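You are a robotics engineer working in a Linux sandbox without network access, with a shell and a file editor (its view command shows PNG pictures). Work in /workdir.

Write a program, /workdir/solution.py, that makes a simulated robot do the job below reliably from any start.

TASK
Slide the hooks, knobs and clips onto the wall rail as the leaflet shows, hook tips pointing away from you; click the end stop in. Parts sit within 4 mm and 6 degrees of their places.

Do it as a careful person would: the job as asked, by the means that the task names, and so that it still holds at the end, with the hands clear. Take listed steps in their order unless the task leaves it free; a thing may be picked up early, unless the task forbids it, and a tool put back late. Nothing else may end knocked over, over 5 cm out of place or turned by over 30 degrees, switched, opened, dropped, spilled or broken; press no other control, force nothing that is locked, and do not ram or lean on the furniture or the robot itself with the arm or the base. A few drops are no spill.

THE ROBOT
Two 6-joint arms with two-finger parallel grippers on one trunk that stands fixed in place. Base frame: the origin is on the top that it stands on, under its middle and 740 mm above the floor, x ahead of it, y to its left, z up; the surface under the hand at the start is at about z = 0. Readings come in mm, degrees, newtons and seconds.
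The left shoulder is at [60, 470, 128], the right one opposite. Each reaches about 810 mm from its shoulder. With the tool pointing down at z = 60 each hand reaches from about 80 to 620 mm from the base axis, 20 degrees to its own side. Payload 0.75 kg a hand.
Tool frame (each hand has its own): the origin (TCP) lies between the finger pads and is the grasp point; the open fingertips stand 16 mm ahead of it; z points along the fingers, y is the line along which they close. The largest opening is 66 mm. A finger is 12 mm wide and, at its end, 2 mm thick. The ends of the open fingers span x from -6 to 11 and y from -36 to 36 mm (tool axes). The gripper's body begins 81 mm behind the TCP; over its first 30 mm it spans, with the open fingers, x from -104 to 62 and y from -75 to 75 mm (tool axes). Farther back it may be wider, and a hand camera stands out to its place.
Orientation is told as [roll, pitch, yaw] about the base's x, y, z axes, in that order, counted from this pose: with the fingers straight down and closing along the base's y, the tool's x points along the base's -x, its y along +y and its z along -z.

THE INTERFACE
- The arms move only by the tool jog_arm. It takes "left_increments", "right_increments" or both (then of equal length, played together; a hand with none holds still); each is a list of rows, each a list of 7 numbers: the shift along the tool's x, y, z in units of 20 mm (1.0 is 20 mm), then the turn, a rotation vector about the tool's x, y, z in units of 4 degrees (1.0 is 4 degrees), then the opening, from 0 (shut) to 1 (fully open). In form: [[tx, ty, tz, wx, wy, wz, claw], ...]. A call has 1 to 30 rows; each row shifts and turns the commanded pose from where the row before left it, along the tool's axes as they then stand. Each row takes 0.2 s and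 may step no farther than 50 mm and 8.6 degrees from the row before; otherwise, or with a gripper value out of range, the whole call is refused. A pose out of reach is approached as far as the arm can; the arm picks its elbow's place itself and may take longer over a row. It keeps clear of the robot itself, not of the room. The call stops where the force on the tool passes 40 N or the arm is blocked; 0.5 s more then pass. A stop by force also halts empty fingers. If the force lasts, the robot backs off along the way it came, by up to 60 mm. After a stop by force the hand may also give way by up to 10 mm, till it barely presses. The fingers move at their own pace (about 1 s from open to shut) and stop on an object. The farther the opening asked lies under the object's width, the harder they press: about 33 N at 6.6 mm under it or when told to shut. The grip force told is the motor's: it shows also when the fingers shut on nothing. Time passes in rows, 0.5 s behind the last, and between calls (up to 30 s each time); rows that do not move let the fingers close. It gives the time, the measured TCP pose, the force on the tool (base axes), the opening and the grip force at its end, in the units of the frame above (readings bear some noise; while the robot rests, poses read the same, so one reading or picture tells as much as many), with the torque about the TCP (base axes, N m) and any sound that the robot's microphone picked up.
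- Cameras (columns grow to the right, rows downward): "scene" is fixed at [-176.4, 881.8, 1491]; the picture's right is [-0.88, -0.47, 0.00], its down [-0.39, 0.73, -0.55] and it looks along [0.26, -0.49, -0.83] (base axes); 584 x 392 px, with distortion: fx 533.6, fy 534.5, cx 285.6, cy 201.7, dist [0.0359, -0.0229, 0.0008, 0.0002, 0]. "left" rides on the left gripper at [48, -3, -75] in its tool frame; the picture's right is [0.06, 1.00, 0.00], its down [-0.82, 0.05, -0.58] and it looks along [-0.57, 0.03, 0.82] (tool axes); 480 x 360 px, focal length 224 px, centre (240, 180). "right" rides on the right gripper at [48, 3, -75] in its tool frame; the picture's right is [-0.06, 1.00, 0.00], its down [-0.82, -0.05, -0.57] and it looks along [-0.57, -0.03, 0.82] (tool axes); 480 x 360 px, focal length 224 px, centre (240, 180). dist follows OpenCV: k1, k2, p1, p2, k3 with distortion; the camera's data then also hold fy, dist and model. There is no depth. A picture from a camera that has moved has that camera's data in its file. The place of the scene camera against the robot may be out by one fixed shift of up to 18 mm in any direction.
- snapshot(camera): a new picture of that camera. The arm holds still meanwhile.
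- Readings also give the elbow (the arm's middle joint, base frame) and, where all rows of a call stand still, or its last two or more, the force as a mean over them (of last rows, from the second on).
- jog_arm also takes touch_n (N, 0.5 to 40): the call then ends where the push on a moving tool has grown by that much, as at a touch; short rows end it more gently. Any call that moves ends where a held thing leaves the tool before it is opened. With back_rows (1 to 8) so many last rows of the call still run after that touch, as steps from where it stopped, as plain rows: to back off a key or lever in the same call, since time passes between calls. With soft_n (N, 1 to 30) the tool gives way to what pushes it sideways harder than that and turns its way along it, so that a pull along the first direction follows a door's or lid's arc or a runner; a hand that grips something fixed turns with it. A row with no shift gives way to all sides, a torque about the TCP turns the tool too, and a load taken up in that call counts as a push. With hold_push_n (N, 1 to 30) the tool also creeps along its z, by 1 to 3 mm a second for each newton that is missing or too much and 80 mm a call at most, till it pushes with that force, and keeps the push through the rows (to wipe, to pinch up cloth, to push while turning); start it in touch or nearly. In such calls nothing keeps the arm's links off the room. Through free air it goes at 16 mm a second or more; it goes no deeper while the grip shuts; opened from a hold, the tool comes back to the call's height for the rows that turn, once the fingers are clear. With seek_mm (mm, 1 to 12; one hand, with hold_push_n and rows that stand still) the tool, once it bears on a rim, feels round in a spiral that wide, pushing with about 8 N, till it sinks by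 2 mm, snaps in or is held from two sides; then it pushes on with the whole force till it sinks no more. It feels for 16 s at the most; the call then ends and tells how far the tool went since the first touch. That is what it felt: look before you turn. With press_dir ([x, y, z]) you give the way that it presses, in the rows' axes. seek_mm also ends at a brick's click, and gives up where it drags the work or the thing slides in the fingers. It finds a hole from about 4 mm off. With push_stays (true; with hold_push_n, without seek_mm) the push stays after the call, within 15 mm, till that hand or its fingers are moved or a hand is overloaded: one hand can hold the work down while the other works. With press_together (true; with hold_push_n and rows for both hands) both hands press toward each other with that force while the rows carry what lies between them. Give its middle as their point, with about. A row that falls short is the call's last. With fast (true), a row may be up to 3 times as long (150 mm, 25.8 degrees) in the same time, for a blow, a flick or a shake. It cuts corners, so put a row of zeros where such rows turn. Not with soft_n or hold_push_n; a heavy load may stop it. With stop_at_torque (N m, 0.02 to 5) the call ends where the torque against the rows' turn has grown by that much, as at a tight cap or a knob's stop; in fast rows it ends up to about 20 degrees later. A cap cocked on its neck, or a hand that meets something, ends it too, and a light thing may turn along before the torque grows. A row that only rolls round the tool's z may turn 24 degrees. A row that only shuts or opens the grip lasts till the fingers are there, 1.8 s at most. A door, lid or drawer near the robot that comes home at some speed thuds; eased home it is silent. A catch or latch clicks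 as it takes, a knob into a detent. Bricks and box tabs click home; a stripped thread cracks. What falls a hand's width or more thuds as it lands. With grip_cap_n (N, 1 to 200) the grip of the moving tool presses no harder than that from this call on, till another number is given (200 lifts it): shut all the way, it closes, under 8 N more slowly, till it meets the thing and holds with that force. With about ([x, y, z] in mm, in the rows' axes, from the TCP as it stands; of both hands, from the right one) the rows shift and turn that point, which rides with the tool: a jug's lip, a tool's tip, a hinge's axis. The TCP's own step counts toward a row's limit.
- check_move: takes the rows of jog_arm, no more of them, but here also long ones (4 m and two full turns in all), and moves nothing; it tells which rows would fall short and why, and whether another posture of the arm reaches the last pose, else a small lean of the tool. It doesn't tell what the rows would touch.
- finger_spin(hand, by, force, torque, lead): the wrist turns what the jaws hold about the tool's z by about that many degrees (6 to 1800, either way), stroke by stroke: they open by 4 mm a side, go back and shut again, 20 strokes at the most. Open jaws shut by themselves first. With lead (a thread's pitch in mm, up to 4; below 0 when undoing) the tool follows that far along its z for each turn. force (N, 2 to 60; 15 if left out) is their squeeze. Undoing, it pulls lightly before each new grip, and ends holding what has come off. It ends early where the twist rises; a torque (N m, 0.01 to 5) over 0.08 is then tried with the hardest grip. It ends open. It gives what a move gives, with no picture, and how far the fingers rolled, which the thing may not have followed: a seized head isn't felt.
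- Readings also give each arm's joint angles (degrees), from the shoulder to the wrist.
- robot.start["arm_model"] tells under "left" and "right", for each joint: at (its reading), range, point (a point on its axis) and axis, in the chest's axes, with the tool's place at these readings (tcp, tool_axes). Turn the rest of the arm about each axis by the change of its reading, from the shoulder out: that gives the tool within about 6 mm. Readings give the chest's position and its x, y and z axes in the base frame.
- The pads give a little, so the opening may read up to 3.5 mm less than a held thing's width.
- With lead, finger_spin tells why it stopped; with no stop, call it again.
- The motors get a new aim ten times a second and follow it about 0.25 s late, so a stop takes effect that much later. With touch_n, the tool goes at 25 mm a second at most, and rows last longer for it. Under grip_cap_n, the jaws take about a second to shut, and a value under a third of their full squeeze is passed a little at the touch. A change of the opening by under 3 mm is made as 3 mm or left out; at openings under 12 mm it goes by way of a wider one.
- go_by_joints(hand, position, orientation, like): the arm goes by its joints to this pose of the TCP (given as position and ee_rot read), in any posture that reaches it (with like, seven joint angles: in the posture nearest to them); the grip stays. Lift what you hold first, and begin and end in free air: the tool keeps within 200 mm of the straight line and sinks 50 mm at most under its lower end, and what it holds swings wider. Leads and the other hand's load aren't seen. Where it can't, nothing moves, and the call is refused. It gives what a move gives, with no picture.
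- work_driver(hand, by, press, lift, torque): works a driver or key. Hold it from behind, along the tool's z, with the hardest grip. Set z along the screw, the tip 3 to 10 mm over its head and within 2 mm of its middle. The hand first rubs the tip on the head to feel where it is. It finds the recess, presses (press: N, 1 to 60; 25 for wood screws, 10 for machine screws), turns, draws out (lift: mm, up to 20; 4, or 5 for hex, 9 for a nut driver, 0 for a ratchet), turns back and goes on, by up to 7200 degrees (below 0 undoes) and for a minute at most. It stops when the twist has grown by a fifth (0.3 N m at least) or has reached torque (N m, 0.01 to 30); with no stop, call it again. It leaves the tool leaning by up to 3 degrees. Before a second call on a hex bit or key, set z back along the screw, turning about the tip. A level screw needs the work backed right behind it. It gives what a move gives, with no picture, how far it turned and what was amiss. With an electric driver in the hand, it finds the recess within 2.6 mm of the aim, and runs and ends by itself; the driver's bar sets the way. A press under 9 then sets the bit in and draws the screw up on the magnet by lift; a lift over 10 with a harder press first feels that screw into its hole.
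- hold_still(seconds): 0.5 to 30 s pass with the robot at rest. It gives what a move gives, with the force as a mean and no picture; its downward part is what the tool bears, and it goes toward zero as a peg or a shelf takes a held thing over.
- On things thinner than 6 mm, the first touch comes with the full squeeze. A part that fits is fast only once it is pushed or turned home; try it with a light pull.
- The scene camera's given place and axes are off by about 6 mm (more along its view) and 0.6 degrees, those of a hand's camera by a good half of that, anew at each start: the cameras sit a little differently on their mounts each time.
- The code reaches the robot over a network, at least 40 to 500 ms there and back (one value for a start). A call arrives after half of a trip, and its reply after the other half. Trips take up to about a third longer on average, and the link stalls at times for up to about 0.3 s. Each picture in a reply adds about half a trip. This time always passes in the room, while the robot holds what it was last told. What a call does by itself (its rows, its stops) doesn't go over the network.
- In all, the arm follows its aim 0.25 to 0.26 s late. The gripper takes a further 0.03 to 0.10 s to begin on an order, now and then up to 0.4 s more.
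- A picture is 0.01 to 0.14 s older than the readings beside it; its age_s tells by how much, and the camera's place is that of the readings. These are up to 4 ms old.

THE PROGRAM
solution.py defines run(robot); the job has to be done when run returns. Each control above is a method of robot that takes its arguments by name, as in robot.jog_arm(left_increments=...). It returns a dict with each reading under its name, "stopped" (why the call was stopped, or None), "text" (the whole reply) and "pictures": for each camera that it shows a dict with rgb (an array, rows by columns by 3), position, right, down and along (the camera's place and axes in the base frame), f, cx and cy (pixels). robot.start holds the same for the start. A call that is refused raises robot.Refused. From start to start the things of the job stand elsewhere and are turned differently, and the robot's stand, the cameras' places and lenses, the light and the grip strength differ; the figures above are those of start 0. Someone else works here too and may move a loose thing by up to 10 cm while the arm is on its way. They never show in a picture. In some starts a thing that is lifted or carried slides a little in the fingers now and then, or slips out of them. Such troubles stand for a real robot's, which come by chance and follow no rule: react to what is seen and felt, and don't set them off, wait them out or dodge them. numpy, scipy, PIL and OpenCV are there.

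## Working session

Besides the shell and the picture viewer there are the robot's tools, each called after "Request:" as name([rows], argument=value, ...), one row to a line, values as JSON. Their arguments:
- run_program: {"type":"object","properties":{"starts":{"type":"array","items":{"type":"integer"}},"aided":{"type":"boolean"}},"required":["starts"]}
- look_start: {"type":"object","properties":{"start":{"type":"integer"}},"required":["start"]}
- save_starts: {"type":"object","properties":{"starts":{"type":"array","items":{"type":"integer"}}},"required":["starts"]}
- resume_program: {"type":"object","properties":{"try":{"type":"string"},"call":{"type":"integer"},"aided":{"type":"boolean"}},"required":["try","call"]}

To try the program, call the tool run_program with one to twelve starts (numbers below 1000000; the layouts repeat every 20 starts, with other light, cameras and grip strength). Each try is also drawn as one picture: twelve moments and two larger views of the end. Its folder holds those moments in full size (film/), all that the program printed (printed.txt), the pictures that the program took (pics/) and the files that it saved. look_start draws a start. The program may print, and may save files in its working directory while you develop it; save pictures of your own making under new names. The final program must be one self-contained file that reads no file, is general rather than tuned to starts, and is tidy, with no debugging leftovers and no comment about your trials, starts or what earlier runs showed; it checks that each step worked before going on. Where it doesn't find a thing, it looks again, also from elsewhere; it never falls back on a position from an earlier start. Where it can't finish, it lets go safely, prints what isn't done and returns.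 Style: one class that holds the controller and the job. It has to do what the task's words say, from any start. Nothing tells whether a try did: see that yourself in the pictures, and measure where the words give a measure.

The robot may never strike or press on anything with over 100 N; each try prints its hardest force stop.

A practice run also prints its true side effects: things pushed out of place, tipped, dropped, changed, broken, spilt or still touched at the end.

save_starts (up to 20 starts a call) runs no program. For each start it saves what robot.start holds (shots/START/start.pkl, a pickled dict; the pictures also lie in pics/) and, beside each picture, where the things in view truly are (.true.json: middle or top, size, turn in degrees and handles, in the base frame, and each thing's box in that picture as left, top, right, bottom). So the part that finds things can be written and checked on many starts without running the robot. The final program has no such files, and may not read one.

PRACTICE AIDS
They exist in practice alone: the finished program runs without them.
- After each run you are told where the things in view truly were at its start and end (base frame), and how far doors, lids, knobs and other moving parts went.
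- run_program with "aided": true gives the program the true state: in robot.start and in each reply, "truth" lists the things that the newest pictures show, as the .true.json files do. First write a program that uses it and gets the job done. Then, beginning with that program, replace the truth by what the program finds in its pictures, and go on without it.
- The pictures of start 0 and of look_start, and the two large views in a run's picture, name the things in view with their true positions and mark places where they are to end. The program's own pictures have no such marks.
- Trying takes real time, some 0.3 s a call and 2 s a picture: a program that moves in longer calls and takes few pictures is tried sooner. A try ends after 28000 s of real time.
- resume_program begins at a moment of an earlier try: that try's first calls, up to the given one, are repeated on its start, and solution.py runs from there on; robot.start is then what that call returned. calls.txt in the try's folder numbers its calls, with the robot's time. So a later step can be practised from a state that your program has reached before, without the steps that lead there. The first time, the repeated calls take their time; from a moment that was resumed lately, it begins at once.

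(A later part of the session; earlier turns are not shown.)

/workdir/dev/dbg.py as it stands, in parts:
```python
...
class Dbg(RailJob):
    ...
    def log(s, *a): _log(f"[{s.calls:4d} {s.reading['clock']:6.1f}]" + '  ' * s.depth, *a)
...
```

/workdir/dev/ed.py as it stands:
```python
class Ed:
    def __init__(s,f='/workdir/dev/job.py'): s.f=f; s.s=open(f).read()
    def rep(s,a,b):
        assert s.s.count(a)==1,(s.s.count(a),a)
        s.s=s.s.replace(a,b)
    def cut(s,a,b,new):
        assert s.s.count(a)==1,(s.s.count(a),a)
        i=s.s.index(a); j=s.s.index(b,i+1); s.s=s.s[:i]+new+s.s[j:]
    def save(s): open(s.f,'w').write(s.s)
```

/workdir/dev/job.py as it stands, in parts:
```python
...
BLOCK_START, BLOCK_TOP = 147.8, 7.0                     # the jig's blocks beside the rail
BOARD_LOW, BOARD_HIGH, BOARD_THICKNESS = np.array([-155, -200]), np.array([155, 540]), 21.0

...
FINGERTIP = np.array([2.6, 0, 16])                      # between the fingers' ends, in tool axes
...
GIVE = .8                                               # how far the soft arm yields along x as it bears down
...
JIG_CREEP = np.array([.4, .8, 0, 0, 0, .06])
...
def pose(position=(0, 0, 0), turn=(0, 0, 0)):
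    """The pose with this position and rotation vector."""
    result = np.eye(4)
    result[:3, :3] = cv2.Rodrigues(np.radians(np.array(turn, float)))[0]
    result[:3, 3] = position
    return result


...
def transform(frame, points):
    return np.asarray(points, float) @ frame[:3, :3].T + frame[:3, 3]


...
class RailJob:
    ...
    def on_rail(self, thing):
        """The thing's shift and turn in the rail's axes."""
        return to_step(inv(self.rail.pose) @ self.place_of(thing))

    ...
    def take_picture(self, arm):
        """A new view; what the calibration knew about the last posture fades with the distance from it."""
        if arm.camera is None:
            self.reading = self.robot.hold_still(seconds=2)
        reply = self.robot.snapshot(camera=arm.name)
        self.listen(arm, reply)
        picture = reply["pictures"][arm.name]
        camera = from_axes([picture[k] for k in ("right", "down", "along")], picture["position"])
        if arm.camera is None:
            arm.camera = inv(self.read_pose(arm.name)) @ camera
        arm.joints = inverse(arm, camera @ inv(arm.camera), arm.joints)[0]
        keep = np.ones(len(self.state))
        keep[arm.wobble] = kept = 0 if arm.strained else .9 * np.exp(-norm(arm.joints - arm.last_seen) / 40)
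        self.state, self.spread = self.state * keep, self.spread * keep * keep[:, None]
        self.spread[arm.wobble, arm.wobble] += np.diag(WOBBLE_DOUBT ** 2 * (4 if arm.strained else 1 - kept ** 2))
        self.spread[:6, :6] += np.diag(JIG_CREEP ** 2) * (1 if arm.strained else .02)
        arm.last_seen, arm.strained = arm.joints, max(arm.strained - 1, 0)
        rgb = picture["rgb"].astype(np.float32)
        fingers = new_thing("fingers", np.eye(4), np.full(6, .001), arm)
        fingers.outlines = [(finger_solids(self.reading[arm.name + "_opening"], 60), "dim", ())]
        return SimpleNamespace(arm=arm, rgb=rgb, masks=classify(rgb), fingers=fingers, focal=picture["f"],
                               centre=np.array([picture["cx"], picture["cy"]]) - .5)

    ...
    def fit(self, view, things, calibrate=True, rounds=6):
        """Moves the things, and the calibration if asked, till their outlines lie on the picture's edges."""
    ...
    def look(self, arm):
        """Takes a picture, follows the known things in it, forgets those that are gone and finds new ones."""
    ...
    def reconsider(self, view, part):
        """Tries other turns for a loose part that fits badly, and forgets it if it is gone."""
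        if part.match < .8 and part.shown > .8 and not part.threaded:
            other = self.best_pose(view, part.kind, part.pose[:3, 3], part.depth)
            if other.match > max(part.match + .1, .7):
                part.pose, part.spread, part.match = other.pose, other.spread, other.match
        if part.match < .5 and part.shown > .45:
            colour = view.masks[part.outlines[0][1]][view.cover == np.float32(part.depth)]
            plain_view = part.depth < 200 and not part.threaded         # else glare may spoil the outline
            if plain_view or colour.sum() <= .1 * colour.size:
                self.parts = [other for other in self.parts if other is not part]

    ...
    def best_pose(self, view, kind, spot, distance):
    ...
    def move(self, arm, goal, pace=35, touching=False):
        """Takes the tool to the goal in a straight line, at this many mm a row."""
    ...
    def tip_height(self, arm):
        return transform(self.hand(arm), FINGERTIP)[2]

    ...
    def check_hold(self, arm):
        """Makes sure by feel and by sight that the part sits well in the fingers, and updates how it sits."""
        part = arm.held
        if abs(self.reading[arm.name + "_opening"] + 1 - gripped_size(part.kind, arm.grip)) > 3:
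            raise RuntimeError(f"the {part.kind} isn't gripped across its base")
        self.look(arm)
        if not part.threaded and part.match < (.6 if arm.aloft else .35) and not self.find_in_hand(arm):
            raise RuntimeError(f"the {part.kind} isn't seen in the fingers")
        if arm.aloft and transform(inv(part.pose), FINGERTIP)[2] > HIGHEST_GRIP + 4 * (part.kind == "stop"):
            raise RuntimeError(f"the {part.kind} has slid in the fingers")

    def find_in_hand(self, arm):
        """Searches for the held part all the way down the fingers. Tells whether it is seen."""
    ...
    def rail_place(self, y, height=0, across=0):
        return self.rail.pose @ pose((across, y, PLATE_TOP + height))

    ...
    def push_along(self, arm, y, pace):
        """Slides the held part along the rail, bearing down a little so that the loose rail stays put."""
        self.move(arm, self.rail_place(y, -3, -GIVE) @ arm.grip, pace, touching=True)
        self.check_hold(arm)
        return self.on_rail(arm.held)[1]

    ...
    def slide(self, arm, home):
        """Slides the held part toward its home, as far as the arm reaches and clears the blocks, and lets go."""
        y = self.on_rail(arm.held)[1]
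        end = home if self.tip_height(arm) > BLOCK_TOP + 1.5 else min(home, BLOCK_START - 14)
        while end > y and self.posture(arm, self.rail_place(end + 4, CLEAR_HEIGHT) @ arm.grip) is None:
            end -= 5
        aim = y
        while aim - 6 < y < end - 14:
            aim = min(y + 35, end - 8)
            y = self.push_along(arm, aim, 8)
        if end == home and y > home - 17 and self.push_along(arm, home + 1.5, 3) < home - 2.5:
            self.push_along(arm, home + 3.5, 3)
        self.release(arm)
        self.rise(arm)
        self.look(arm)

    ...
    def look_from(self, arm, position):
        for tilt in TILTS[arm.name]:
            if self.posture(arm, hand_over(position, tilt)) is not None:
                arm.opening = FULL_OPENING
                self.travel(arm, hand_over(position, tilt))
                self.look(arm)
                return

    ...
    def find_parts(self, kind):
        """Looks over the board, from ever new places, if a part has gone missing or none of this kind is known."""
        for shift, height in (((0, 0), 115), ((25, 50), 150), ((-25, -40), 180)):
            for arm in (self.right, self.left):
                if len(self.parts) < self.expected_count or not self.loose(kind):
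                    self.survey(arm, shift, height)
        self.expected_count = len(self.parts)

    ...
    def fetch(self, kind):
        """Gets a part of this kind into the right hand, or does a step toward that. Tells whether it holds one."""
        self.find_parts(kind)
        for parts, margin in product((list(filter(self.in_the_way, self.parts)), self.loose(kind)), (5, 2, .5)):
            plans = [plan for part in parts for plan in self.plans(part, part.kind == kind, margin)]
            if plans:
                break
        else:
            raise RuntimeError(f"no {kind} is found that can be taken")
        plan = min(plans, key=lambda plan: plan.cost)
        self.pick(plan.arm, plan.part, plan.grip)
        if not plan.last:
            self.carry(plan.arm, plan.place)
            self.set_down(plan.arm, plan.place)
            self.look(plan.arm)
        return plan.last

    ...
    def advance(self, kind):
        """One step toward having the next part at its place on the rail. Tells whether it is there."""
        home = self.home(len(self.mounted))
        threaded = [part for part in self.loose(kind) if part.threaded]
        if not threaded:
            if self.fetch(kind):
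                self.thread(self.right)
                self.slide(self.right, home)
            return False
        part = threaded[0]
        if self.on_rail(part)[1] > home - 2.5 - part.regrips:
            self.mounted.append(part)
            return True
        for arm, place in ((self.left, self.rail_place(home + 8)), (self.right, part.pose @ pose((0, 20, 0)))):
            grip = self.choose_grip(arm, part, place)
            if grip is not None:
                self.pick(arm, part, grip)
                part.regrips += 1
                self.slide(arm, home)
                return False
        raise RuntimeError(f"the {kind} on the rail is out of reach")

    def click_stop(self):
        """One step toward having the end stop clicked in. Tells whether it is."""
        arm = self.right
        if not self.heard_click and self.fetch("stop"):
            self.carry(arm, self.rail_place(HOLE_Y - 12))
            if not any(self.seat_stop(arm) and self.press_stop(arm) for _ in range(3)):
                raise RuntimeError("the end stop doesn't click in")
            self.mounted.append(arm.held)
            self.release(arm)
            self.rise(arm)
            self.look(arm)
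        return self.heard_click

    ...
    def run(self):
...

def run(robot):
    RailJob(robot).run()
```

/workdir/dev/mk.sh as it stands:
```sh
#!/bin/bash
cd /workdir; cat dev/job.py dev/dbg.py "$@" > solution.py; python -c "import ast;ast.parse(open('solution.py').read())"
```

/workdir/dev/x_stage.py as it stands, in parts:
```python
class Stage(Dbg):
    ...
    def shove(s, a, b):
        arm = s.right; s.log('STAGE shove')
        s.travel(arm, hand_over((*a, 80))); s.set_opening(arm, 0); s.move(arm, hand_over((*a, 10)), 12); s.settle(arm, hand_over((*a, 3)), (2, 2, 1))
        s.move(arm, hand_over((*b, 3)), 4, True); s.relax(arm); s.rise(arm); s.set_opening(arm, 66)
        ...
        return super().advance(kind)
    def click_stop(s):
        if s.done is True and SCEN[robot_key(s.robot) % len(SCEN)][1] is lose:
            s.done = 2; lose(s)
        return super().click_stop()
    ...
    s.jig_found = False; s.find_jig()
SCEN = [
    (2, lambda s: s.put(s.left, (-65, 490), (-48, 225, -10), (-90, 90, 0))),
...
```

```bash
cd /workdir; cat > /tmp/e7.py <<'EOF'
import sys; sys.path.insert(0,'dev')
from ed import Ed
e=Ed()
e.rep('''        if not part.threaded and part.match < (.6 if arm.aloft else .35) and not self.find_in_hand(arm):
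''','''        if part.match < (.6 if arm.aloft else .33) and (part.threaded or not self.find_in_hand(arm)):
''')
e.cut('''        """Tries other turns for a loose part''','''        if part.match < .5 and part.shown > .45:''','''        """Tries other poses for a part that fits badly, and forgets it if it is gone."""
        if part.match < (.45 if part.threaded else .8) and part.shown > .8:
            spots = [part.pose[:3, 3] + (0, shift, 0) for shift in ((0, -15, 15) if part.threaded else (0,))]
            other = max((self.best_pose(view, part.kind, spot, part.depth) for spot in spots), key=lambda fit: fit.match)
            if other.match > max(part.match + .1, .55 if part.threaded else .7):
                part.pose, part.spread, part.match = other.pose, other.spread, other.match
''')
e.rep('''        self.spread[:6, :6] += np.diag(JIG_CREEP ** 2) * (1 if arm.strained else .02)
''','''        astray = self.jig.tried > 50 and self.jig.match < .3
        self.spread[:6, :6] += np.diag(JIG_CREEP ** 2) * (25 if astray else 1 if arm.strained else .02)
''')
e.rep('''        self.move(arm, self.rail_place(y, -3, -GIVE) @ arm.grip, pace, touching=True)
''','''        goal = self.rail_place(y, -3, -GIVE) @ arm.grip
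        if y > BEFORE_BLOCKS:
            goal[2, 3] += max(OVER_BLOCKS - transform(goal, FINGERTIP)[2], 0)
        self.move(arm, goal, pace, touching=True)
''')
e.rep('''        end = home if self.tip_height(arm) > BLOCK_TOP + 1.5 else min(home, BLOCK_START - 14)
''','''        end = home if self.tip_height(arm) > OVER_BLOCKS else min(home, BEFORE_BLOCKS)
''')
e.rep('''BOARD_LOW, BOARD_HIGH, BOARD_THICKNESS =''','''BEFORE_BLOCKS, OVER_BLOCKS = BLOCK_START - 14, BLOCK_TOP + 2    # where the fingertips are clear of them
BOARD_LOW, BOARD_HIGH, BOARD_THICKNESS =''')
e.rep('''        self.find_parts(kind)
        for parts, margin''','''        for parts, margin''')
e.rep('''        home = self.home(len(self.mounted))
        threaded =''','''        self.find_parts(kind)
        home = self.home(len(self.mounted))
        threaded =''')
e.rep('''        part = threaded[0]
        if self.on_rail(part)[1] > home - 2.5 - part.regrips:
''','''        part = threaded[0]
        y = self.on_rail(part)[1]
        if part.match < .45:
            self.look_from(self.left if y > 100 else self.right, (0, y - 10, 90))
            return False
        if y > home - 2.5 - part.regrips:
''')
e.rep('''        arm = self.right
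        if not self.heard_click and self.fetch("stop"):''','''        arm = self.right
        self.find_parts("stop")
        if not self.heard_click and self.fetch("stop"):''')
e.save()
s=open('dev/x_stage.py').read()
i=s.index('SCEN = ['); j=s.index('def run(robot)')
s=s[:i]+'''def slip(s): s.slips = 3
SCEN = [
    (3, lambda s: s.shove((0, -28), (0, 40))),
    (2, lambda s: s.shove((0, -28), (0, 10))),
    (3, lambda s: s.shove((-35, 20), (15, 20))),
    (0, slip), (1, slip), (3, slip),
]
'''+s[j:]
s=s.replace('''    def click_stop(s):''','''    slips = 0; rng = np.random.default_rng()
    def send(s, arm, rows, **k):
        if s.slips and arm.held and arm.held.threaded and len(rows) > 7 and arm.opening == 0 and s.rng.random() < .3:
            s.slips -= 1; n = s.rng.integers(1, 4); s.log('STAGE slip', n)
            super().send(arm, [[0.] * 6 + [33 / 66]])
            for r in rows[:n]: r[6] = 33 / 66
        super().send(arm, rows, **k)
    def click_stop(s):''')
open('dev/x_stage.py','w').write(s)
EOF
python /tmp/e7.py; dev/mk.sh dev/x_stage.py; grep -n "def find_parts" -A9 dev/job.py
```

```text
1028:    def find_parts(self, kind):
1029-        """Looks over the board, from ever new places, if a part has gone missing or none of this kind is known."""
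1030-        for shift, height in (((0, 0), 115), ((25, 50), 150), ((-25, -40), 180)):
1031-            for arm in (self.right, self.left):
1032-                if len(self.parts) < self.expected_count or not self.loose(kind):
1033-                    self.survey(arm, shift, height)
1034-        self.expected_count = len(self.parts)
1035-
1036-    def in_the_way(self, part):
1037-        x, y = part.pose[:2, 3]
```

```bash
cd /workdir; cat > /tmp/e8.py <<'EOF'
import sys; sys.path.insert(0,'dev')
from ed import Ed
e=Ed()
e.rep('''            self.look_from(self.left if y > 100 else self.right, (0, y - 10, 90))
            return False
''','''            if not self.look_from(self.right, (0, y - 10, 90)):
                self.look_from(self.left, (0, y - 10, 90))
            return False
''')
e.rep('''    def look_from(self, arm, position):
''','''    def look_from(self, arm, position):
        """Looks with the fingertips at this position. Tells whether the arm reaches it."""
''')
e.rep('''                self.look(arm)
                return

''','''                self.look(arm)
                return True
        return False

''')
e.save()
EOF
python /tmp/e8.py; dev/mk.sh dev/x_stage.py
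```

```text
(no output)
```

Request:
run_program(starts=[48,49,50,51,46,47], aided=true)

```text
start 48: the program ran to its end; ended at 1018 s after 749 calls; force stops 0; side effects: none; picture: runs/024_start48/film.png
truly, at the start (base frame, mm): broom clip middle [455.0, 270.0, 48.0], turned -90.0 degrees; sliding hook middle [292.0, -220.0, 47.0], turned -90.0 degrees; sliding knob middle [310.0, 345.0, 43.0], turned -90.0 degrees; sliding hook middle [387.0, -295.0, 47.0], turned -90.0 degrees; broom clip middle [310.0, 270.0, 48.0], turned -90.0 degrees; sliding hook middle [387.0, -220.0, 47.0], turned -90.0 degrees; sliding knob middle [290.0, -295.0, 43.0], turned -90.0 degrees; sliding hook middle [457.0, 345.0, 47.0], turned -90.0 degrees; end stop middle [475.0, -257.0, 30.0], turned -90.0 degrees; wall rail middle [375.0, 25.0, 31.0], turned -90.0 degrees; hook rail jig board middle [375.0, 25.0, 17.0], turned -90.0 degrees; hook rail leaflet middle [640.0, 25.0, 133.0], turned -90.0 degrees
truly, at the end (base frame, mm): broom clip middle [381.0, 74.0, 53.0], turned -89.0 degrees; sliding hook middle [383.0, 112.0, 52.0], turned -89.0 degrees; sliding knob middle [380.0, 144.0, 48.0], turned -89.0 degrees; sliding hook middle [383.0, 36.0, 52.0], turned -89.0 degrees; broom clip middle [379.0, 214.0, 53.0], turned -89.0 degrees; sliding hook middle [382.0, 176.0, 52.0], turned -89.0 degrees; sliding knob middle [382.0, 4.0, 48.0], turned -89.0 degrees; sliding hook middle [385.0, -28.0, 52.0], turned -90.0 degrees; end stop middle [382.0, -69.0, 31.0], turned -89.0 degrees; folded yellow t-shirt middle [315.0, -522.0, 31.0], turned -89.0 degrees; folded yellow t-shirt middle [325.0, -518.0, 10.0], turned -91.0 degrees; wall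 rail middle [381.0, 74.0, 31.0], turned -89.0 degrees; yellow t-shirt middle [610.0, -516.0, 28.0], its own corners (two of the hem, then the upper outer ends) [[547.0, -498.0, 2.0], [576.0, -585.0, 2.0], [606.0, -612.0, 1.0], [566.0, -433.0, 1.0]], the middle of its top edge [710.0, -537.0, 2.0], 20% lying open; hook rail jig board middle [381.0, 74.0, 17.0], turned -90.0 degrees
Trying again: the hook isn't where it was
Trying again: the rail isn't where it was
Trying again: the rail isn't where it was
Trying again: the hook isn't where it was
Trying again: the hook isn't where it was
Trying again: the stop isn't where it was
Not done, as not at its place: the hook at 208 mm. Still to fit: nothing.

start 49: the program ran to its end; ended at 1088 s after 653 calls; force stops 0; side effects: none; picture: runs/024_start49/film.png
truly, at the start (base frame, mm): broom clip middle [455.0, 320.0, 48.0], turned -90.0 degrees; sliding hook middle [292.0, -170.0, 47.0], turned -90.0 degrees; sliding knob middle [310.0, 395.0, 43.0], turned -90.0 degrees; sliding hook middle [387.0, -245.0, 47.0], turned -90.0 degrees; broom clip middle [310.0, 320.0, 48.0], turned -90.0 degrees; sliding hook middle [387.0, -170.0, 47.0], turned -90.0 degrees; sliding knob middle [290.0, -245.0, 43.0], turned -90.0 degrees; sliding hook middle [457.0, 395.0, 47.0], turned -90.0 degrees; end stop middle [475.0, -207.0, 30.0], turned -90.0 degrees; wall rail middle [375.0, 75.0, 31.0], turned -90.0 degrees; hook rail jig board middle [375.0, 75.0, 17.0], turned -90.0 degrees; hook rail leaflet middle [640.0, 75.0, 133.0], turned -90.0 degrees
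truly, at the end (base frame, mm): broom clip middle [381.0, 94.0, 53.0], turned -89.0 degrees; sliding hook middle [383.0, 132.0, 52.0], turned -89.0 degrees; sliding knob middle [380.0, 164.0, 48.0], turned -89.0 degrees; sliding hook middle [384.0, 56.0, 52.0], turned -89.0 degrees; broom clip middle [379.0, 234.0, 53.0], turned -89.0 degrees; sliding hook middle [382.0, 196.0, 52.0], turned -89.0 degrees; sliding knob middle [382.0, 24.0, 48.0], turned -89.0 degrees; sliding hook middle [385.0, -8.0, 52.0], turned -89.0 degrees; end stop middle [383.0, -49.0, 31.0], turned -89.0 degrees; folded yellow t-shirt middle [315.0, -472.0, 31.0], turned -89.0 degrees; folded yellow t-shirt middle [325.0, -468.0, 10.0], turned -91.0 degrees; wall rail middle [381.0, 94.0, 31.0], turned -89.0 degrees; yellow t-shirt middle [610.0, -466.0, 28.0], its own corners (two of the hem, then the upper outer ends) [[547.0, -448.0, 2.0], [576.0, -535.0, 2.0], [606.0, -562.0, 1.0], [566.0, -384.0, 1.0]], the middle of its top edge [710.0, -487.0, 2.0], 20% lying open; hook rail jig board middle [381.0, 94.0, 17.0], turned -90.0 degrees; hook rail leaflet middle [640.0, 75.0, 133.0], turned -90.0 degrees
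Trying again: the knob isn't where it was
Done: all parts are on the rail and the end stop has clicked in.

start 50: the program ran to its end; ended at 894 s after 692 calls; force stops 0; side effects: none; picture: runs/024_start50/film.png
truly, at the start (base frame, mm): broom clip middle [455.0, 270.0, 48.0], turned -90.0 degrees; sliding hook middle [292.0, -220.0, 47.0], turned -90.0 degrees; sliding knob middle [310.0, 345.0, 43.0], turned -90.0 degrees; sliding hook middle [387.0, -295.0, 47.0], turned -90.0 degrees; broom clip middle [310.0, 270.0, 48.0], turned -90.0 degrees; sliding hook middle [387.0, -220.0, 47.0], turned -90.0 degrees; sliding knob middle [290.0, -295.0, 43.0], turned -90.0 degrees; sliding hook middle [457.0, 345.0, 47.0], turned -90.0 degrees; end stop middle [475.0, -257.0, 30.0], turned -90.0 degrees; wall rail middle [375.0, 25.0, 31.0], turned -90.0 degrees; hook rail jig board middle [375.0, 25.0, 17.0], turned -90.0 degrees; hook rail leaflet middle [640.0, 25.0, 133.0], turned -90.0 degrees
truly, at the end (base frame, mm): broom clip middle [391.0, 29.0, 53.0], turned -88.0 degrees; sliding hook middle [392.0, 67.0, 52.0], turned -88.0 degrees; sliding knob middle [388.0, 99.0, 48.0], turned -88.0 degrees; sliding hook middle [395.0, -9.0, 52.0], turned -88.0 degrees; broom clip middle [386.0, 169.0, 53.0], turned -88.0 degrees; sliding hook middle [389.0, 131.0, 52.0], turned -88.0 degrees; sliding knob middle [394.0, -41.0, 48.0], turned -88.0 degrees; sliding hook middle [397.0, -73.0, 52.0], turned -88.0 degrees; end stop middle [396.0, -115.0, 31.0], turned -88.0 degrees; folded yellow t-shirt middle [315.0, -522.0, 31.0], turned -89.0 degrees; folded yellow t-shirt middle [325.0, -518.0, 10.0], turned -91.0 degrees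; yellow t-shirt middle [610.0, -516.0, 28.0], its own corners (two of the hem, then the upper outer ends) [[547.0, -498.0, 2.0], [576.0, -585.0, 2.0], [606.0, -612.0, 1.0], [566.0, -434.0, 1.0]], the middle of its top edge [710.0, -537.0, 2.0], 20% lying open; wall rail middle [391.0, 29.0, 31.0], turned -88.0 degrees; hook rail jig board middle [391.0, 28.0, 17.0], turned -88.0 degrees
Trying again: the rail isn't where it was
Trying again: the hook isn't where it was
Done: all parts are on the rail and the end stop has clicked in.

start 51: the program ran to its end; ended at 907 s after 675 calls; force stops 0; side effects: none; picture: runs/024_start51/film.png
truly, at the start (base frame, mm): broom clip middle [455.0, 320.0, 48.0], turned -90.0 degrees; sliding hook middle [292.0, -170.0, 47.0], turned -90.0 degrees; sliding knob middle [310.0, 395.0, 43.0], turned -90.0 degrees; sliding hook middle [387.0, -245.0, 47.0], turned -90.0 degrees; broom clip middle [310.0, 320.0, 48.0], turned -90.0 degrees; sliding hook middle [387.0, -170.0, 47.0], turned -90.0 degrees; sliding knob middle [290.0, -245.0, 43.0], turned -90.0 degrees; sliding hook middle [457.0, 395.0, 47.0], turned -90.0 degrees; end stop middle [475.0, -207.0, 30.0], turned -90.0 degrees; wall rail middle [375.0, 75.0, 31.0], turned -90.0 degrees; hook rail jig board middle [375.0, 75.0, 17.0], turned -90.0 degrees; hook rail leaflet middle [640.0, 75.0, 133.0], turned -90.0 degrees
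truly, at the end (base frame, mm): broom clip middle [374.0, 75.0, 53.0], turned -90.0 degrees; sliding hook middle [377.0, 113.0, 52.0], turned -90.0 degrees; sliding knob middle [375.0, 145.0, 48.0], turned -90.0 degrees; sliding hook middle [377.0, 37.0, 52.0], turned -90.0 degrees; broom clip middle [375.0, 215.0, 53.0], turned -90.0 degrees; sliding hook middle [377.0, 177.0, 52.0], turned -90.0 degrees; sliding knob middle [374.0, 5.0, 48.0], turned -91.0 degrees; sliding hook middle [376.0, -27.0, 52.0], turned -90.0 degrees; end stop middle [374.0, -68.0, 31.0], turned -90.0 degrees; folded yellow t-shirt middle [315.0, -472.0, 31.0], turned -89.0 degrees; folded yellow t-shirt middle [325.0, -468.0, 10.0], turned -91.0 degrees; wall rail middle [375.0, 75.0, 31.0], turned -90.0 degrees; yellow t-shirt middle [610.0, -466.0, 28.0], its own corners (two of the hem, then the upper outer ends) [[547.0, -448.0, 2.0], [576.0, -535.0, 2.0], [606.0, -562.0, 1.0], [566.0, -383.0, 1.0]], the middle of its top edge [710.0, -487.0, 2.0], 20% lying open; hook rail jig board middle [375.0, 75.0, 17.0], turned -90.0 degrees; hook rail leaflet middle [640.0, 75.0, 133.0], turned -90.0 degrees
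Trying again: the clip isn't seen in the fingers
Trying again: the hook isn't seen in the fingers
Trying again: the clip isn't seen in the fingers
Done: all parts are on the rail and the end stop has clicked in.

start 46: the program ran to its end; ended at 917 s after 670 calls; force stops 0; side effects: none; picture: runs/024_start46/film.png
truly, at the start (base frame, mm): broom clip middle [455.0, 270.0, 48.0], turned -90.0 degrees; sliding hook middle [292.0, -220.0, 47.0], turned -90.0 degrees; sliding knob middle [310.0, 345.0, 43.0], turned -90.0 degrees; sliding hook middle [387.0, -295.0, 47.0], turned -90.0 degrees; broom clip middle [310.0, 270.0, 48.0], turned -90.0 degrees; sliding hook middle [387.0, -220.0, 47.0], turned -90.0 degrees; sliding knob middle [290.0, -295.0, 43.0], turned -90.0 degrees; sliding hook middle [457.0, 345.0, 47.0], turned -90.0 degrees; end stop middle [475.0, -257.0, 30.0], turned -90.0 degrees; wall rail middle [375.0, 25.0, 31.0], turned -90.0 degrees; hook rail jig board middle [375.0, 25.0, 17.0], turned -90.0 degrees; hook rail leaflet middle [640.0, 25.0, 133.0], turned -90.0 degrees
truly, at the end (base frame, mm): broom clip middle [375.0, 25.0, 53.0], turned -90.0 degrees; sliding hook middle [377.0, 63.0, 52.0], turned -90.0 degrees; sliding knob middle [375.0, 95.0, 48.0], turned -90.0 degrees; sliding hook middle [377.0, -13.0, 52.0], turned -90.0 degrees; broom clip middle [375.0, 165.0, 53.0], turned -90.0 degrees; sliding hook middle [377.0, 127.0, 52.0], turned -90.0 degrees; sliding knob middle [374.0, -45.0, 48.0], turned -90.0 degrees; sliding hook middle [377.0, -77.0, 52.0], turned -90.0 degrees; end stop middle [375.0, -118.0, 31.0], turned -90.0 degrees; folded yellow t-shirt middle [315.0,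 -522.0, 31.0], turned -89.0 degrees; folded yellow t-shirt middle [325.0, -518.0, 10.0], turned -91.0 degrees; yellow t-shirt middle [610.0, -516.0, 28.0], its own corners (two of the hem, then the upper outer ends) [[547.0, -498.0, 2.0], [576.0, -585.0, 2.0], [606.0, -612.0, 1.0], [566.0, -433.0, 1.0]], the middle of its top edge [710.0, -537.0, 2.0], 20% lying open; wall rail middle [375.0, 25.0, 31.0], turned -90.0 degrees; hook rail jig board middle [375.0, 25.0, 17.0], turned -90.0 degrees
Trying again: the clip isn't seen in the fingers
Done: all parts are on the rail and the end stop has clicked in.

start 47: the program ran to its end; ended at 905 s after 623 calls; force stops 0; side effects: none; picture: runs/024_start47/film.png
truly, at the start (base frame, mm): broom clip middle [455.0, 320.0, 48.0], turned -90.0 degrees; sliding hook middle [292.0, -170.0, 47.0], turned -90.0 degrees; sliding knob middle [310.0, 395.0, 43.0], turned -90.0 degrees; sliding hook middle [387.0, -245.0, 47.0], turned -90.0 degrees; broom clip middle [310.0, 320.0, 48.0], turned -90.0 degrees; sliding hook middle [387.0, -170.0, 47.0], turned -90.0 degrees; sliding knob middle [290.0, -245.0, 43.0], turned -90.0 degrees; sliding hook middle [457.0, 395.0, 47.0], turned -90.0 degrees; end stop middle [475.0, -207.0, 30.0], turned -90.0 degrees; wall rail middle [375.0, 75.0, 31.0], turned -90.0 degrees; hook rail jig board middle [375.0, 75.0, 17.0], turned -90.0 degrees; hook rail leaflet middle [640.0, 75.0, 133.0], turned -90.0 degrees
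truly, at the end (base frame, mm): broom clip middle [375.0, 75.0, 53.0], turned -90.0 degrees; sliding hook middle [377.0, 113.0, 52.0], turned -90.0 degrees; sliding knob middle [375.0, 145.0, 48.0], turned -90.0 degrees; sliding hook middle [378.0, 37.0, 52.0], turned -90.0 degrees; broom clip middle [375.0, 216.0, 53.0], turned -90.0 degrees; sliding hook middle [377.0, 178.0, 52.0], turned -90.0 degrees; sliding knob middle [376.0, 5.0, 48.0], turned -90.0 degrees; sliding hook middle [378.0, -27.0, 52.0], turned -90.0 degrees; end stop middle [376.0, -68.0, 31.0], turned -90.0 degrees; folded yellow t-shirt middle [315.0, -472.0, 31.0], turned -89.0 degrees; folded yellow t-shirt middle [325.0, -468.0, 10.0], turned -91.0 degrees; wall rail middle [375.0, 76.0, 31.0], turned -90.0 degrees; yellow t-shirt middle [610.0, -466.0, 28.0], its own corners (two of the hem, then the upper outer ends) [[547.0, -448.0, 2.0], [576.0, -535.0, 2.0], [606.0, -562.0, 1.0], [566.0, -384.0, 1.0]], the middle of its top edge [710.0, -487.0, 2.0], 20% lying open; hook rail jig board middle [375.0, 75.0, 17.0], turned -90.0 degrees; hook rail leaflet middle [640.0, 75.0, 133.0], turned -90.0 degrees
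Trying again: the knob isn't seen in the fingers
Trying again: the clip isn't seen in the fingers
Trying again: the clip isn't where it was
Done: all parts are on the rail and the end stop has clicked in.
```

```bash
cd /workdir && cp dev/job.py dev/job_v5.py && wc dev/job.py && sed -n 1,420p dev/job.py
```

```text
 1184  7236 61744 dev/job.py
"""Slides the hooks, knobs and clips onto the wall rail and clicks the end stop in.

Lengths are in mm and angles in degrees. Poses are 4 x 4 matrices in the jig's frame: the
origin lies on the board under the rail's open end, y runs along the rail, x away from the robot.
Every hand picture is matched with outline models of the jig, the fingers and the parts. That
places the parts and calibrates the arm, whose own readings are several degrees out.
"""
import re
from copy import copy
from itertools import product
from types import SimpleNamespace

import cv2
import numpy as np
from numpy.linalg import inv, norm
from scipy.linalg import block_diag
from scipy.sparse.csgraph import dijkstra
from scipy.spatial.transform import Rotation

# The product: the leaflet's order from the closed end, and the measures of rail and parts.
ORDER = ("clip", "hook", "knob", "hook", "clip", "hook", "knob", "hook")
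WIDTH = {"clip": 30, "hook": 30, "knob": 30, "stop": 40}
LENGTH = {"clip": 44, "hook": 32, "knob": 32, "stop": 48}
PLATE_TOP, HOLE_Y, TRACK_START, TRACK_END = 4.0, 26.0, 51.0, 332.0
BLOCK_START, BLOCK_TOP = 147.8, 7.0                     # the jig's blocks beside the rail
BEFORE_BLOCKS, OVER_BLOCKS = BLOCK_START - 14, BLOCK_TOP + 2    # where the fingertips are clear of them
BOARD_LOW, BOARD_HIGH, BOARD_THICKNESS = np.array([-155, -200]), np.array([155, 540]), 21.0

# The hands.
JOINTS = [0, 1, 3, 4, 5, 6]                             # the readings hold one dummy joint
FRICTION = np.array([.15, 1.05, .5, .14, .3, .18])      # how far each joint trails its aim
FULL_OPENING = 66.0
FINGERTIP = np.array([2.6, 0, 16])                      # between the fingers' ends, in tool axes
TILTS = {"right": (10, 18, 26), "left": (0, -10, -20)}  # leaning the hand lengthens its reach
CONTACT_FORCE, PRESS_LIMIT = 9.0, 32.0                  # newtons
GRIP_HEIGHT, HIGHEST_GRIP = 5.0, 9.0                    # of the fingertips over a part's underside
CARRY_HEIGHT, CLEAR_HEIGHT = 20.0, 76.0
GIVE = .8                                               # how far the soft arm yields along x as it bears down

# What the calibration may be out by: the jig's place, the joints, what they leave unexplained, a camera's mount.
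JIG_DOUBT = np.array([30, 30, 8, .1, .1, 8])
JIG_CREEP = np.array([.4, .8, 0, 0, 0, .06])
JOINT_DOUBT = np.array([1.5, 1, 1, 3, 2, 5])
WOBBLE_DOUBT = np.array([1.2, 1.2, 1.2, .3, .3, .3])
MOUNT_DOUBT = np.array([2.5, 2.5, 4.5, .25, .25, .25])
NEAR_PLANE = 15.0


def pose(position=(0, 0, 0), turn=(0, 0, 0)):
    """The pose with this position and rotation vector."""
    result = np.eye(4)
    result[:3, :3] = cv2.Rodrigues(np.radians(np.array(turn, float)))[0]
    result[:3, 3] = position
    return result


def from_step(step):
    return pose(step[:3], step[3:])


def to_step(frame):
    return np.r_[frame[:3, 3], Rotation.from_matrix(frame[:3, :3]).as_rotvec(degrees=True)]


def from_axes(axes, position):
    return pose(position, Rotation.from_matrix(np.array(axes).T).as_rotvec(degrees=True))


def transform(frame, points):
    return np.asarray(points, float) @ frame[:3, :3].T + frame[:3, 3]


def twists(frame):
    """Columns: the twists that unit steps along and about the frame's axes make in its parent."""
    axes = frame[:3, :3]
    return np.block([[axes, np.cross(frame[:3, 3], axes.T).T], [np.zeros((3, 3)), axes]]) \
        * np.r_[1, 1, 1, np.radians([1, 1, 1])]


def heading(frame):
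    return np.degrees(np.arctan2(frame[1, 0] - frame[0, 1], frame[0, 0] + frame[1, 1]))


def level(frame, height):
    """The pose set upright at this height."""
    return pose((*frame[:2, 3], height), (0, 0, heading(frame)))


def hand_over(position, tilt=0):
    """Tool pose with the fingertips at this position, closing along x, the camera facing +y."""
    down = from_axes([(0, -1, 0), (-1, 0, 0), (0, 0, -1)], (0, 0, 0))
    return pose(position, (tilt, 0, 0)) @ down @ pose(-FINGERTIP)


def box(xs, ys, zs):
    return np.array([(x, y, z) for x in xs for y in ys for z in zs], float)


def ring(centre, radius, across=(1, 0, 0), corners=20):
    angles = np.linspace(0, 2 * np.pi, corners, endpoint=False)[:, None]
    return centre + radius * (np.cos(angles) * across + np.sin(angles) * (0, 1, 0))


def chain(sections):
    return [np.vstack(pair) for pair in zip(sections, sections[1:])]


def slider_solids(kind):
    """A part as a union of convex solids; its origin is the middle of its underside."""
    ends = (-LENGTH[kind] / 2, LENGTH[kind] / 2)
    solids = [np.vstack([box((-15, 15), ends, (9, 11)), box((-13, 13), ends, (13,))]),
              box((-15, -4.8), ends, (0, 10)), box((4.8, 15), ends, (0, 10))]
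    if kind == "knob":
        rings = [ring((0, 0, z), r) for z, r in ((13, 6.8), (33.7, 5.5), (37.3, 13), (41.4, 13), (42.7, 11.7))]
        return solids + [np.vstack(rings[:2]), np.vstack(rings[1:])]
    if kind == "hook":
        bends = np.radians(np.linspace(0, 104, 6))
        spine = [(5 - 12 * np.cos(a), 0, 36.3 + 12 * np.sin(a)) for a in bends]
        return solids + chain([ring(centre, 3.9, (np.cos(a), 0, -np.sin(a)), 12) for centre, a
                               in zip([(-7, 0, 13), *spine, (19.2, 0, 45)], [0, *bends, bends[-1]])])
    bends = np.radians(np.linspace(-90, 56, 6))
    jaw = [[(r * np.cos(a), 30.6 + r * np.sin(a)) for r in (14.65, 17.15)] for a in bends[:-1]]
    jaw += [[(7.7, 43.8), (10.2, 43.8)], [(12.6, 54.2), (14.6, 52.8)]]
    jaw = chain([np.array([(x, y, z) for x in (-9.8, 9.8) for y, z in section]) for section in jaw])
    return solids + jaw + [solid * (1, -1, 1) for solid in jaw]


def finger_section(opening, up, count=2):
    """Points round a finger this far behind its end, in tool axes."""
    return box(np.linspace(-2.35 - .356 * up, 7.5 + .208 * up, count),
               (opening / 2 + .1 + .098 * up, opening / 2 + 1.9 + .425 * up), (16 - up,))


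def both_fingers(points):
    return [points, points * (1, -1, 1)]


def finger_solids(opening, length):
    """The fingers' last stretch as two wedges."""
    return both_fingers(np.vstack([finger_section(opening, up) for up in (0, length)]))


def gripped_size(kind, grip):
    """The part's size along the line in which the fingers close."""
    return WIDTH[kind] if abs(grip[0, 1]) > .7 else LENGTH[kind]


def opening_for(kind, grip):
    return min(gripped_size(kind, grip) + 26, FULL_OPENING)


# Each kind's outlines, its body first: solids, the colour inside, the colours outside (none: any other).
OUTLINES = {
    "hook": [(slider_solids("hook"), "red", ())],
    "knob": [(slider_solids("knob"), "yellow", ())],
    "clip": [(slider_solids("clip"), "blue", ())],
    "stop": [([np.vstack([box((-19.6, 19.6), (-22.4, 22.4), (17.4,)), box((-18.4, 18.4), (-23.6, 23.6), (17.4,)),
                          box((-18.4, 18.4), (-22.4, 22.4), (18.5,))])], "charcoal", ())],
    "rail": [([box((-17, 17), (0, 340), (0, 4.2)), box((-17, 17), (332.6, 340), (0, 18.8)),
               np.vstack([box((-10, 10), (61, 335), (9, 13)), box((-7, 7), (TRACK_START,), (10.5, 11.5))])],
              "white", ("wood", "brown")),
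             ([ring((0, HOLE_Y, 4.2), 4)], "not white", ())],
    "jig": [([box((-11.9, 11.9), (-12, -1), (0, BLOCK_TOP)), box((-27, 27), (341, 354), (0, 11.5))]
             + [box(xs, ys, (0, BLOCK_TOP)) for xs in ((-29, -18), (18, 29))
                for ys in ((BLOCK_START, 191.3), (273.1, 316.8))],
             "brown", ("wood",)),
            ([box(*zip(BOARD_LOW, BOARD_HIGH), (-BOARD_THICKNESS, 0))], "wood", ("green", "white"))],
}


def classify(rgb):
    """Masks of the colours, judged against the board's wood so that light and cast drop out."""
    smooth = cv2.GaussianBlur(rgb, (0, 0), .7) + 3
    logs = np.log(np.dstack([smooth[..., 1:] / smooth[..., :2], smooth.sum(2)]))
    woody = (logs[..., 0] > -.5) & (logs[..., 0] < -.03) & (logs[..., 1] > -.8) & (logs[..., 1] < -.16) \
        & (smooth[..., 0] > 60)
    wood = np.median(logs[woody], 0) if woody.sum() > 3000 else (-.22, -.38, 6.1)
    u, v, light = np.moveaxis(logs - wood, 2, 0)
    grey = (u > .05) & (u < .33) & (v > .2) & (v < .53)
    red, white = (u - v < -.38) & (u < -.1), grey & (light > -.7)
    yellow = (v < -.2) & (u - v > .25) & ((light > -1.3) | (v < -.5))
    masks = {"red": red, "yellow": yellow, "blue": (v > .53) & (u > .1), "white": white, "not white": ~white,
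             "charcoal": grey & (light < -.5), "dim": light < -.7, "brown": (u < -.08) & ~red & ~yellow,
             "wood": (u > -.08) & (u < .25) & (abs(v) < .15) & (light > -1),
             "green": (u > .25) & (v < .35) & (light > -1.2)}
    return {name: mask.astype(np.float32) for name, mask in masks.items()}


def project(view, points):
    return view.focal * points[:, :2] / points[:, 2:] + view.centre


def silhouettes(view, solids, to_camera):
    """The convex polygon that each solid makes in the picture."""
    polygons = []
    for solid in solids:
        points = transform(to_camera, solid)
        ahead = points[:, 2] > NEAR_PLANE
        if not ahead.any():
            continue
        if not ahead.all():
            a, b = points[ahead][:, None], points[~ahead][None]
            cuts = a + (b - a) * (a[..., 2:] - NEAR_PLANE) / (a[..., 2:] - b[..., 2:])
            points = np.vstack([points[ahead], cuts.reshape(-1, 3)])
        pixels = project(view, points)
        hull = cv2.convexHull(pixels.astype(np.float32), returnPoints=False)[:, 0]
        after = np.r_[hull[1:], hull[0]]
        sides = pixels[after] - pixels[hull]
        lengths = norm(sides, axis=1) + 1e-9
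        polygons.append(SimpleNamespace(pixels=pixels[hull], starts=points[hull], ends=points[after],
                                        lengths=lengths, normals=sides[:, ::-1] * (1, -1) / lengths[:, None]))
    return polygons


def outline(view, polygons, spacing=3.5):
    """Points (camera frame) along the rim of the polygons' union, and the outward normals there."""
    points, normals = [np.zeros((0, 3))], [np.zeros((0, 2))]
    for polygon in polygons:
        corners = np.r_[0, np.cumsum(polygon.lengths)]
        marks = np.arange(spacing / 2, corners[-1], spacing)
        side = np.searchsorted(corners, marks, "right") - 1
        share = ((marks - corners[side]) / polygon.lengths[side])[:, None]
        a, b = polygon.starts[side], polygon.ends[side]
        points.append(a + (b - a) * share * a[:, 2:] / (share * a[:, 2:] + (1 - share) * b[:, 2:]))
        normals.append(polygon.normals[side])
    points, normals = np.vstack(points), np.vstack(normals)
    pixels, rim = project(view, points), points[:, 2] > NEAR_PLANE + 1
    for polygon in polygons:
        offsets = (polygon.pixels * polygon.normals).sum(1)
        for out, gap in ((.7, .4), (2.5, 1)):
            rim &= ((pixels + out * normals) @ polygon.normals.T - offsets).max(1) > gap
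    return points[rim], normals[rim]


def find_edges(view, inside, outside, pixels, normals, span):
    """How far along each normal the colour change lies, and whether there is one within the span."""
    def sample(image, offsets):
        at = (pixels[:, None] + offsets[..., None] * normals[:, None]).astype(np.float32)
        return cv2.remap(image, at[..., 0], at[..., 1], cv2.INTER_LINEAR, borderMode=cv2.BORDER_REPLICATE)

    steps = np.arange(-span - 2.5, span + 2.6, .5)
    inner = sample(view.masks[inside], steps[None])
    outer = sum(sample(view.masks[name], steps[None]) for name in outside) if outside else 1 - inner
    middle = np.arange(5, len(steps) - 5)
    score = np.minimum(sum(inner[:, middle - k] for k in range(1, 6)), sum(outer[:, middle + k] for k in range(1, 6)))
    best = np.argmax(score - np.abs(steps[middle]) / (span + 1), 1)
    offsets = steps[middle[best]]
    for _ in range(3):
        colours = sample(view.rgb, offsets[:, None] + np.arange(-2.5, 2.6, .5))
        colours = colours - colours[:, -2:].mean(1, keepdims=True)
        jump = colours[:, :2].mean(1)
        contrast = (jump ** 2).sum(1)
        offsets = offsets - 2.75 + .5 * np.clip(
            np.einsum("nkc,nc->nk", colours, jump) / (contrast[:, None] + 1e-6), 0, 1).sum(1)
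    return offsets, (score[np.arange(len(best)), best] > 3) & (contrast > 150)


def forward(arm, joints):
    """The tool's pose in the base frame as the arm reads it, and each joint's twist."""
    frame, columns = np.eye(4), []
    for axis, point, angle in zip(arm.axes, arm.points, joints - arm.zero):
        (a, b, c), (x, y, z) = frame[:3, :3] @ axis, transform(frame, point)
        columns.append((y * c - z * b, z * a - x * c, x * b - y * a, a, b, c))
        turn = pose(turn=axis * angle)
        turn[:3, 3] = point - turn[:3, :3] @ point
        frame = frame @ turn
    return frame @ arm.tool, np.radians(columns).T


def inverse(arm, goal, joints):
    """The joint angles, sought from these, that bring the tool to the goal, and what is left over."""
    weights = np.array([1, 1, 1, 3, 3, 3.])
    for _ in range(50):
        frame, columns = forward(arm, joints)
        error = weights * to_step(inv(frame) @ goal)
        if norm(error) < .01:
            break
        slopes = weights[:, None] * np.linalg.solve(twists(frame), columns)
        change = np.linalg.solve(slopes.T @ slopes + .01 * np.eye(6), slopes.T @ error)
        joints = np.clip(joints + change * min(1, 20 / np.abs(change).max()), *arm.limits.T)
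    return joints, norm(error)


def new_thing(kind, frame, doubt, holder=None):
    """Something that is tracked in the pictures; a held thing's pose is in its holder's tool axes."""
    return SimpleNamespace(kind=kind, pose=frame, spread=np.diag(np.square(doubt, dtype=float)), holder=holder,
                           outlines=OUTLINES.get(kind), threaded=False, regrips=0,
                           depth=np.inf, shown=0., tried=0, match=0.)


def among(thing, things):
    return any(thing is other for other in things)


class RailJob:
    """The controller of both arms and the job that they do."""

    def __init__(self, robot):
        self.robot = robot
        self.reading = robot.start
        self.left, self.right = self.new_arm("left", 6), self.new_arm("right", 24)
        self.first_jig = pose((0, 0, BOARD_THICKNESS))
        self.state = np.zeros(42)
        self.spread = np.diag(np.r_[JIG_DOUBT, np.tile(np.r_[JOINT_DOUBT, WOBBLE_DOUBT, MOUNT_DOUBT], 2)] ** 2)
        self.jig = new_thing("jig", np.eye(4), np.full(6, .001))
        self.rail = new_thing("rail", np.eye(4), (.5, .5, .01, .01, .01, .1))
        self.parts = []
        self.mounted = []
        self.expected_count = len(ORDER) + 1
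        self.heard_click = False
        self.jig_found = False

    def new_arm(self, name, column):
        start = self.robot.start
        model = start["arm_model"][name]
        chest = from_axes(start["chest axes"], start["chest position"])
        axes = np.array(model["axis"])[JOINTS] @ chest[:3, :3].T
        arm = SimpleNamespace(
            name=name, zero=np.array(model["at"])[JOINTS], limits=np.array(model["range"])[JOINTS],
            axes=axes / norm(axes, axis=1)[:, None], points=transform(chest, model["point"])[JOINTS],
            tool=chest @ from_axes(model["tool_axes"], model["tcp"]),
            offsets=slice(column, column + 6), wobble=slice(column + 6, column + 12),
            mount=slice(column + 12, column + 18), command=self.read_pose(name),
            friction=FRICTION, lag=np.zeros(6), usual_lag=np.zeros(6), way=np.zeros(6),
            opening=FULL_OPENING, camera=None, held=None, grip=None, aloft=False, strained=0)
        arm.joints = arm.last_seen = arm.aim = self.read_joints(arm)
        return arm

    def read_pose(self, name):
        turn = Rotation.from_euler("xyz", self.reading[name + "_ee_rot"], degrees=True)
        return pose(self.reading[name + "_position"], turn.as_rotvec(degrees=True)) @ np.diag([-1, 1, -1, 1])

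    def read_joints(self, arm):
        return inverse(arm, self.read_pose(arm.name), np.array(self.reading[arm.name + "_joint angles"])[JOINTS])[0]

    def listen(self, arm, reply):
        if arm.held and arm.held.kind == "stop" and re.search("heard:.*(snap|click)", reply["text"]):
            self.heard_click = True

    # ---- The calibrated model -------------------------------------------------------------------

    def jig_in_base(self):
        return self.first_jig @ from_step(self.state[:6])

    def hand(self, arm):
        """Where the tool truly is."""
        return inv(self.jig_in_base()) @ forward(arm, arm.joints + self.state[arm.offsets])[0] \
            @ from_step(self.state[arm.wobble])

    def camera_mount(self, arm):
        return arm.camera @ from_step(self.state[arm.mount])

    def place_of(self, thing):
        return self.hand(thing.holder) @ thing.pose if thing.holder else thing.pose

    def on_rail(self, thing):
        """The thing's shift and turn in the rail's axes."""
        return to_step(inv(self.rail.pose) @ self.place_of(thing))

    def posture(self, arm, goal):
        """The joint readings at which the tool is truly at the goal; None if that is out of reach."""
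        goal = self.jig_in_base() @ goal @ inv(from_step(self.state[arm.wobble]))
        for roll in (arm.joints[5], 0):
            joints, error = inverse(arm, goal, np.r_[arm.joints[:5], roll])
            joints = joints - self.state[arm.offsets]
            if error < .1 and joints[2] > 22 and (abs(joints - arm.limits.T) > 4).all():
                return joints
        return None

    # ---- Seeing ---------------------------------------------------------------------------------

    def take_picture(self, arm):
        """A new view; what the calibration knew about the last posture fades with the distance from it."""
        if arm.camera is None:
            self.reading = self.robot.hold_still(seconds=2)
        reply = self.robot.snapshot(camera=arm.name)
        self.listen(arm, reply)
        picture = reply["pictures"][arm.name]
        camera = from_axes([picture[k] for k in ("right", "down", "along")], picture["position"])
        if arm.camera is None:
            arm.camera = inv(self.read_pose(arm.name)) @ camera
        arm.joints = inverse(arm, camera @ inv(arm.camera), arm.joints)[0]
        keep = np.ones(len(self.state))
        keep[arm.wobble] = kept = 0 if arm.strained else .9 * np.exp(-norm(arm.joints - arm.last_seen) / 40)
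        self.state, self.spread = self.state * keep, self.spread * keep * keep[:, None]
        self.spread[arm.wobble, arm.wobble] += np.diag(WOBBLE_DOUBT ** 2 * (4 if arm.strained else 1 - kept ** 2))
        astray = self.jig.tried > 50 and self.jig.match < .3
        self.spread[:6, :6] += np.diag(JIG_CREEP ** 2) * (25 if astray else 1 if arm.strained else .02)
        arm.last_seen, arm.strained = arm.joints, max(arm.strained - 1, 0)
        rgb = picture["rgb"].astype(np.float32)
        fingers = new_thing("fingers", np.eye(4), np.full(6, .001), arm)
        fingers.outlines = [(finger_solids(self.reading[arm.name + "_opening"], 60), "dim", ())]
        return SimpleNamespace(arm=arm, rgb=rgb, masks=classify(rgb), fingers=fingers, focal=picture["f"],
                               centre=np.array([picture["cx"], picture["cy"]]) - .5)

    def to_camera(self, view, thing):
        return inv(self.hand(view.arm) @ self.camera_mount(view.arm)) @ self.place_of(thing)

    def draw_cover(self, view, parts):
        """Notes for each pixel how far away the nearest finger or part is."""
        opening = self.reading[view.arm.name + "_opening"]
        root = box((-30, 26), (opening / 2 + 8, opening / 2 + 50), (-60, -36))
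        view.fingers.depth = 2
        layers = [(view.fingers, finger_solids(opening, 75) + both_fingers(root))]
        for part in parts:
            between_fingers = part.holder is view.arm and part.kind != "stop"
            part.depth = 1 if between_fingers else norm(transform(self.to_camera(view, part), (0, 0, 15)))
            layers.append((part, part.outlines[0][0]))
        cover = np.full(view.rgb.shape[:2], np.inf, np.float32)
        for thing, solids in sorted(layers, key=lambda layer: -layer[0].depth):
            for polygon in silhouettes(view, solids, self.to_camera(view, thing)):
                cv2.fillConvexPoly(cover, np.round(polygon.pixels).astype(np.int32), float(thing.depth))
        view.cover = cv2.erode(cover, np.ones((7, 7), np.uint8))

    def visible_outline(self, view, thing):
        """For each of the thing's outlines, the points that nothing hides, their normals and colours."""
        to_camera, pieces, total = self.to_camera(view, thing), [], 0
        size = np.array(view.cover.shape[::-1])
        for solids, inside, outside in thing.outlines:
            points, normals = outline(view, silhouettes(view, solids, to_camera), 8 if inside == "wood" else 3.5)
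```

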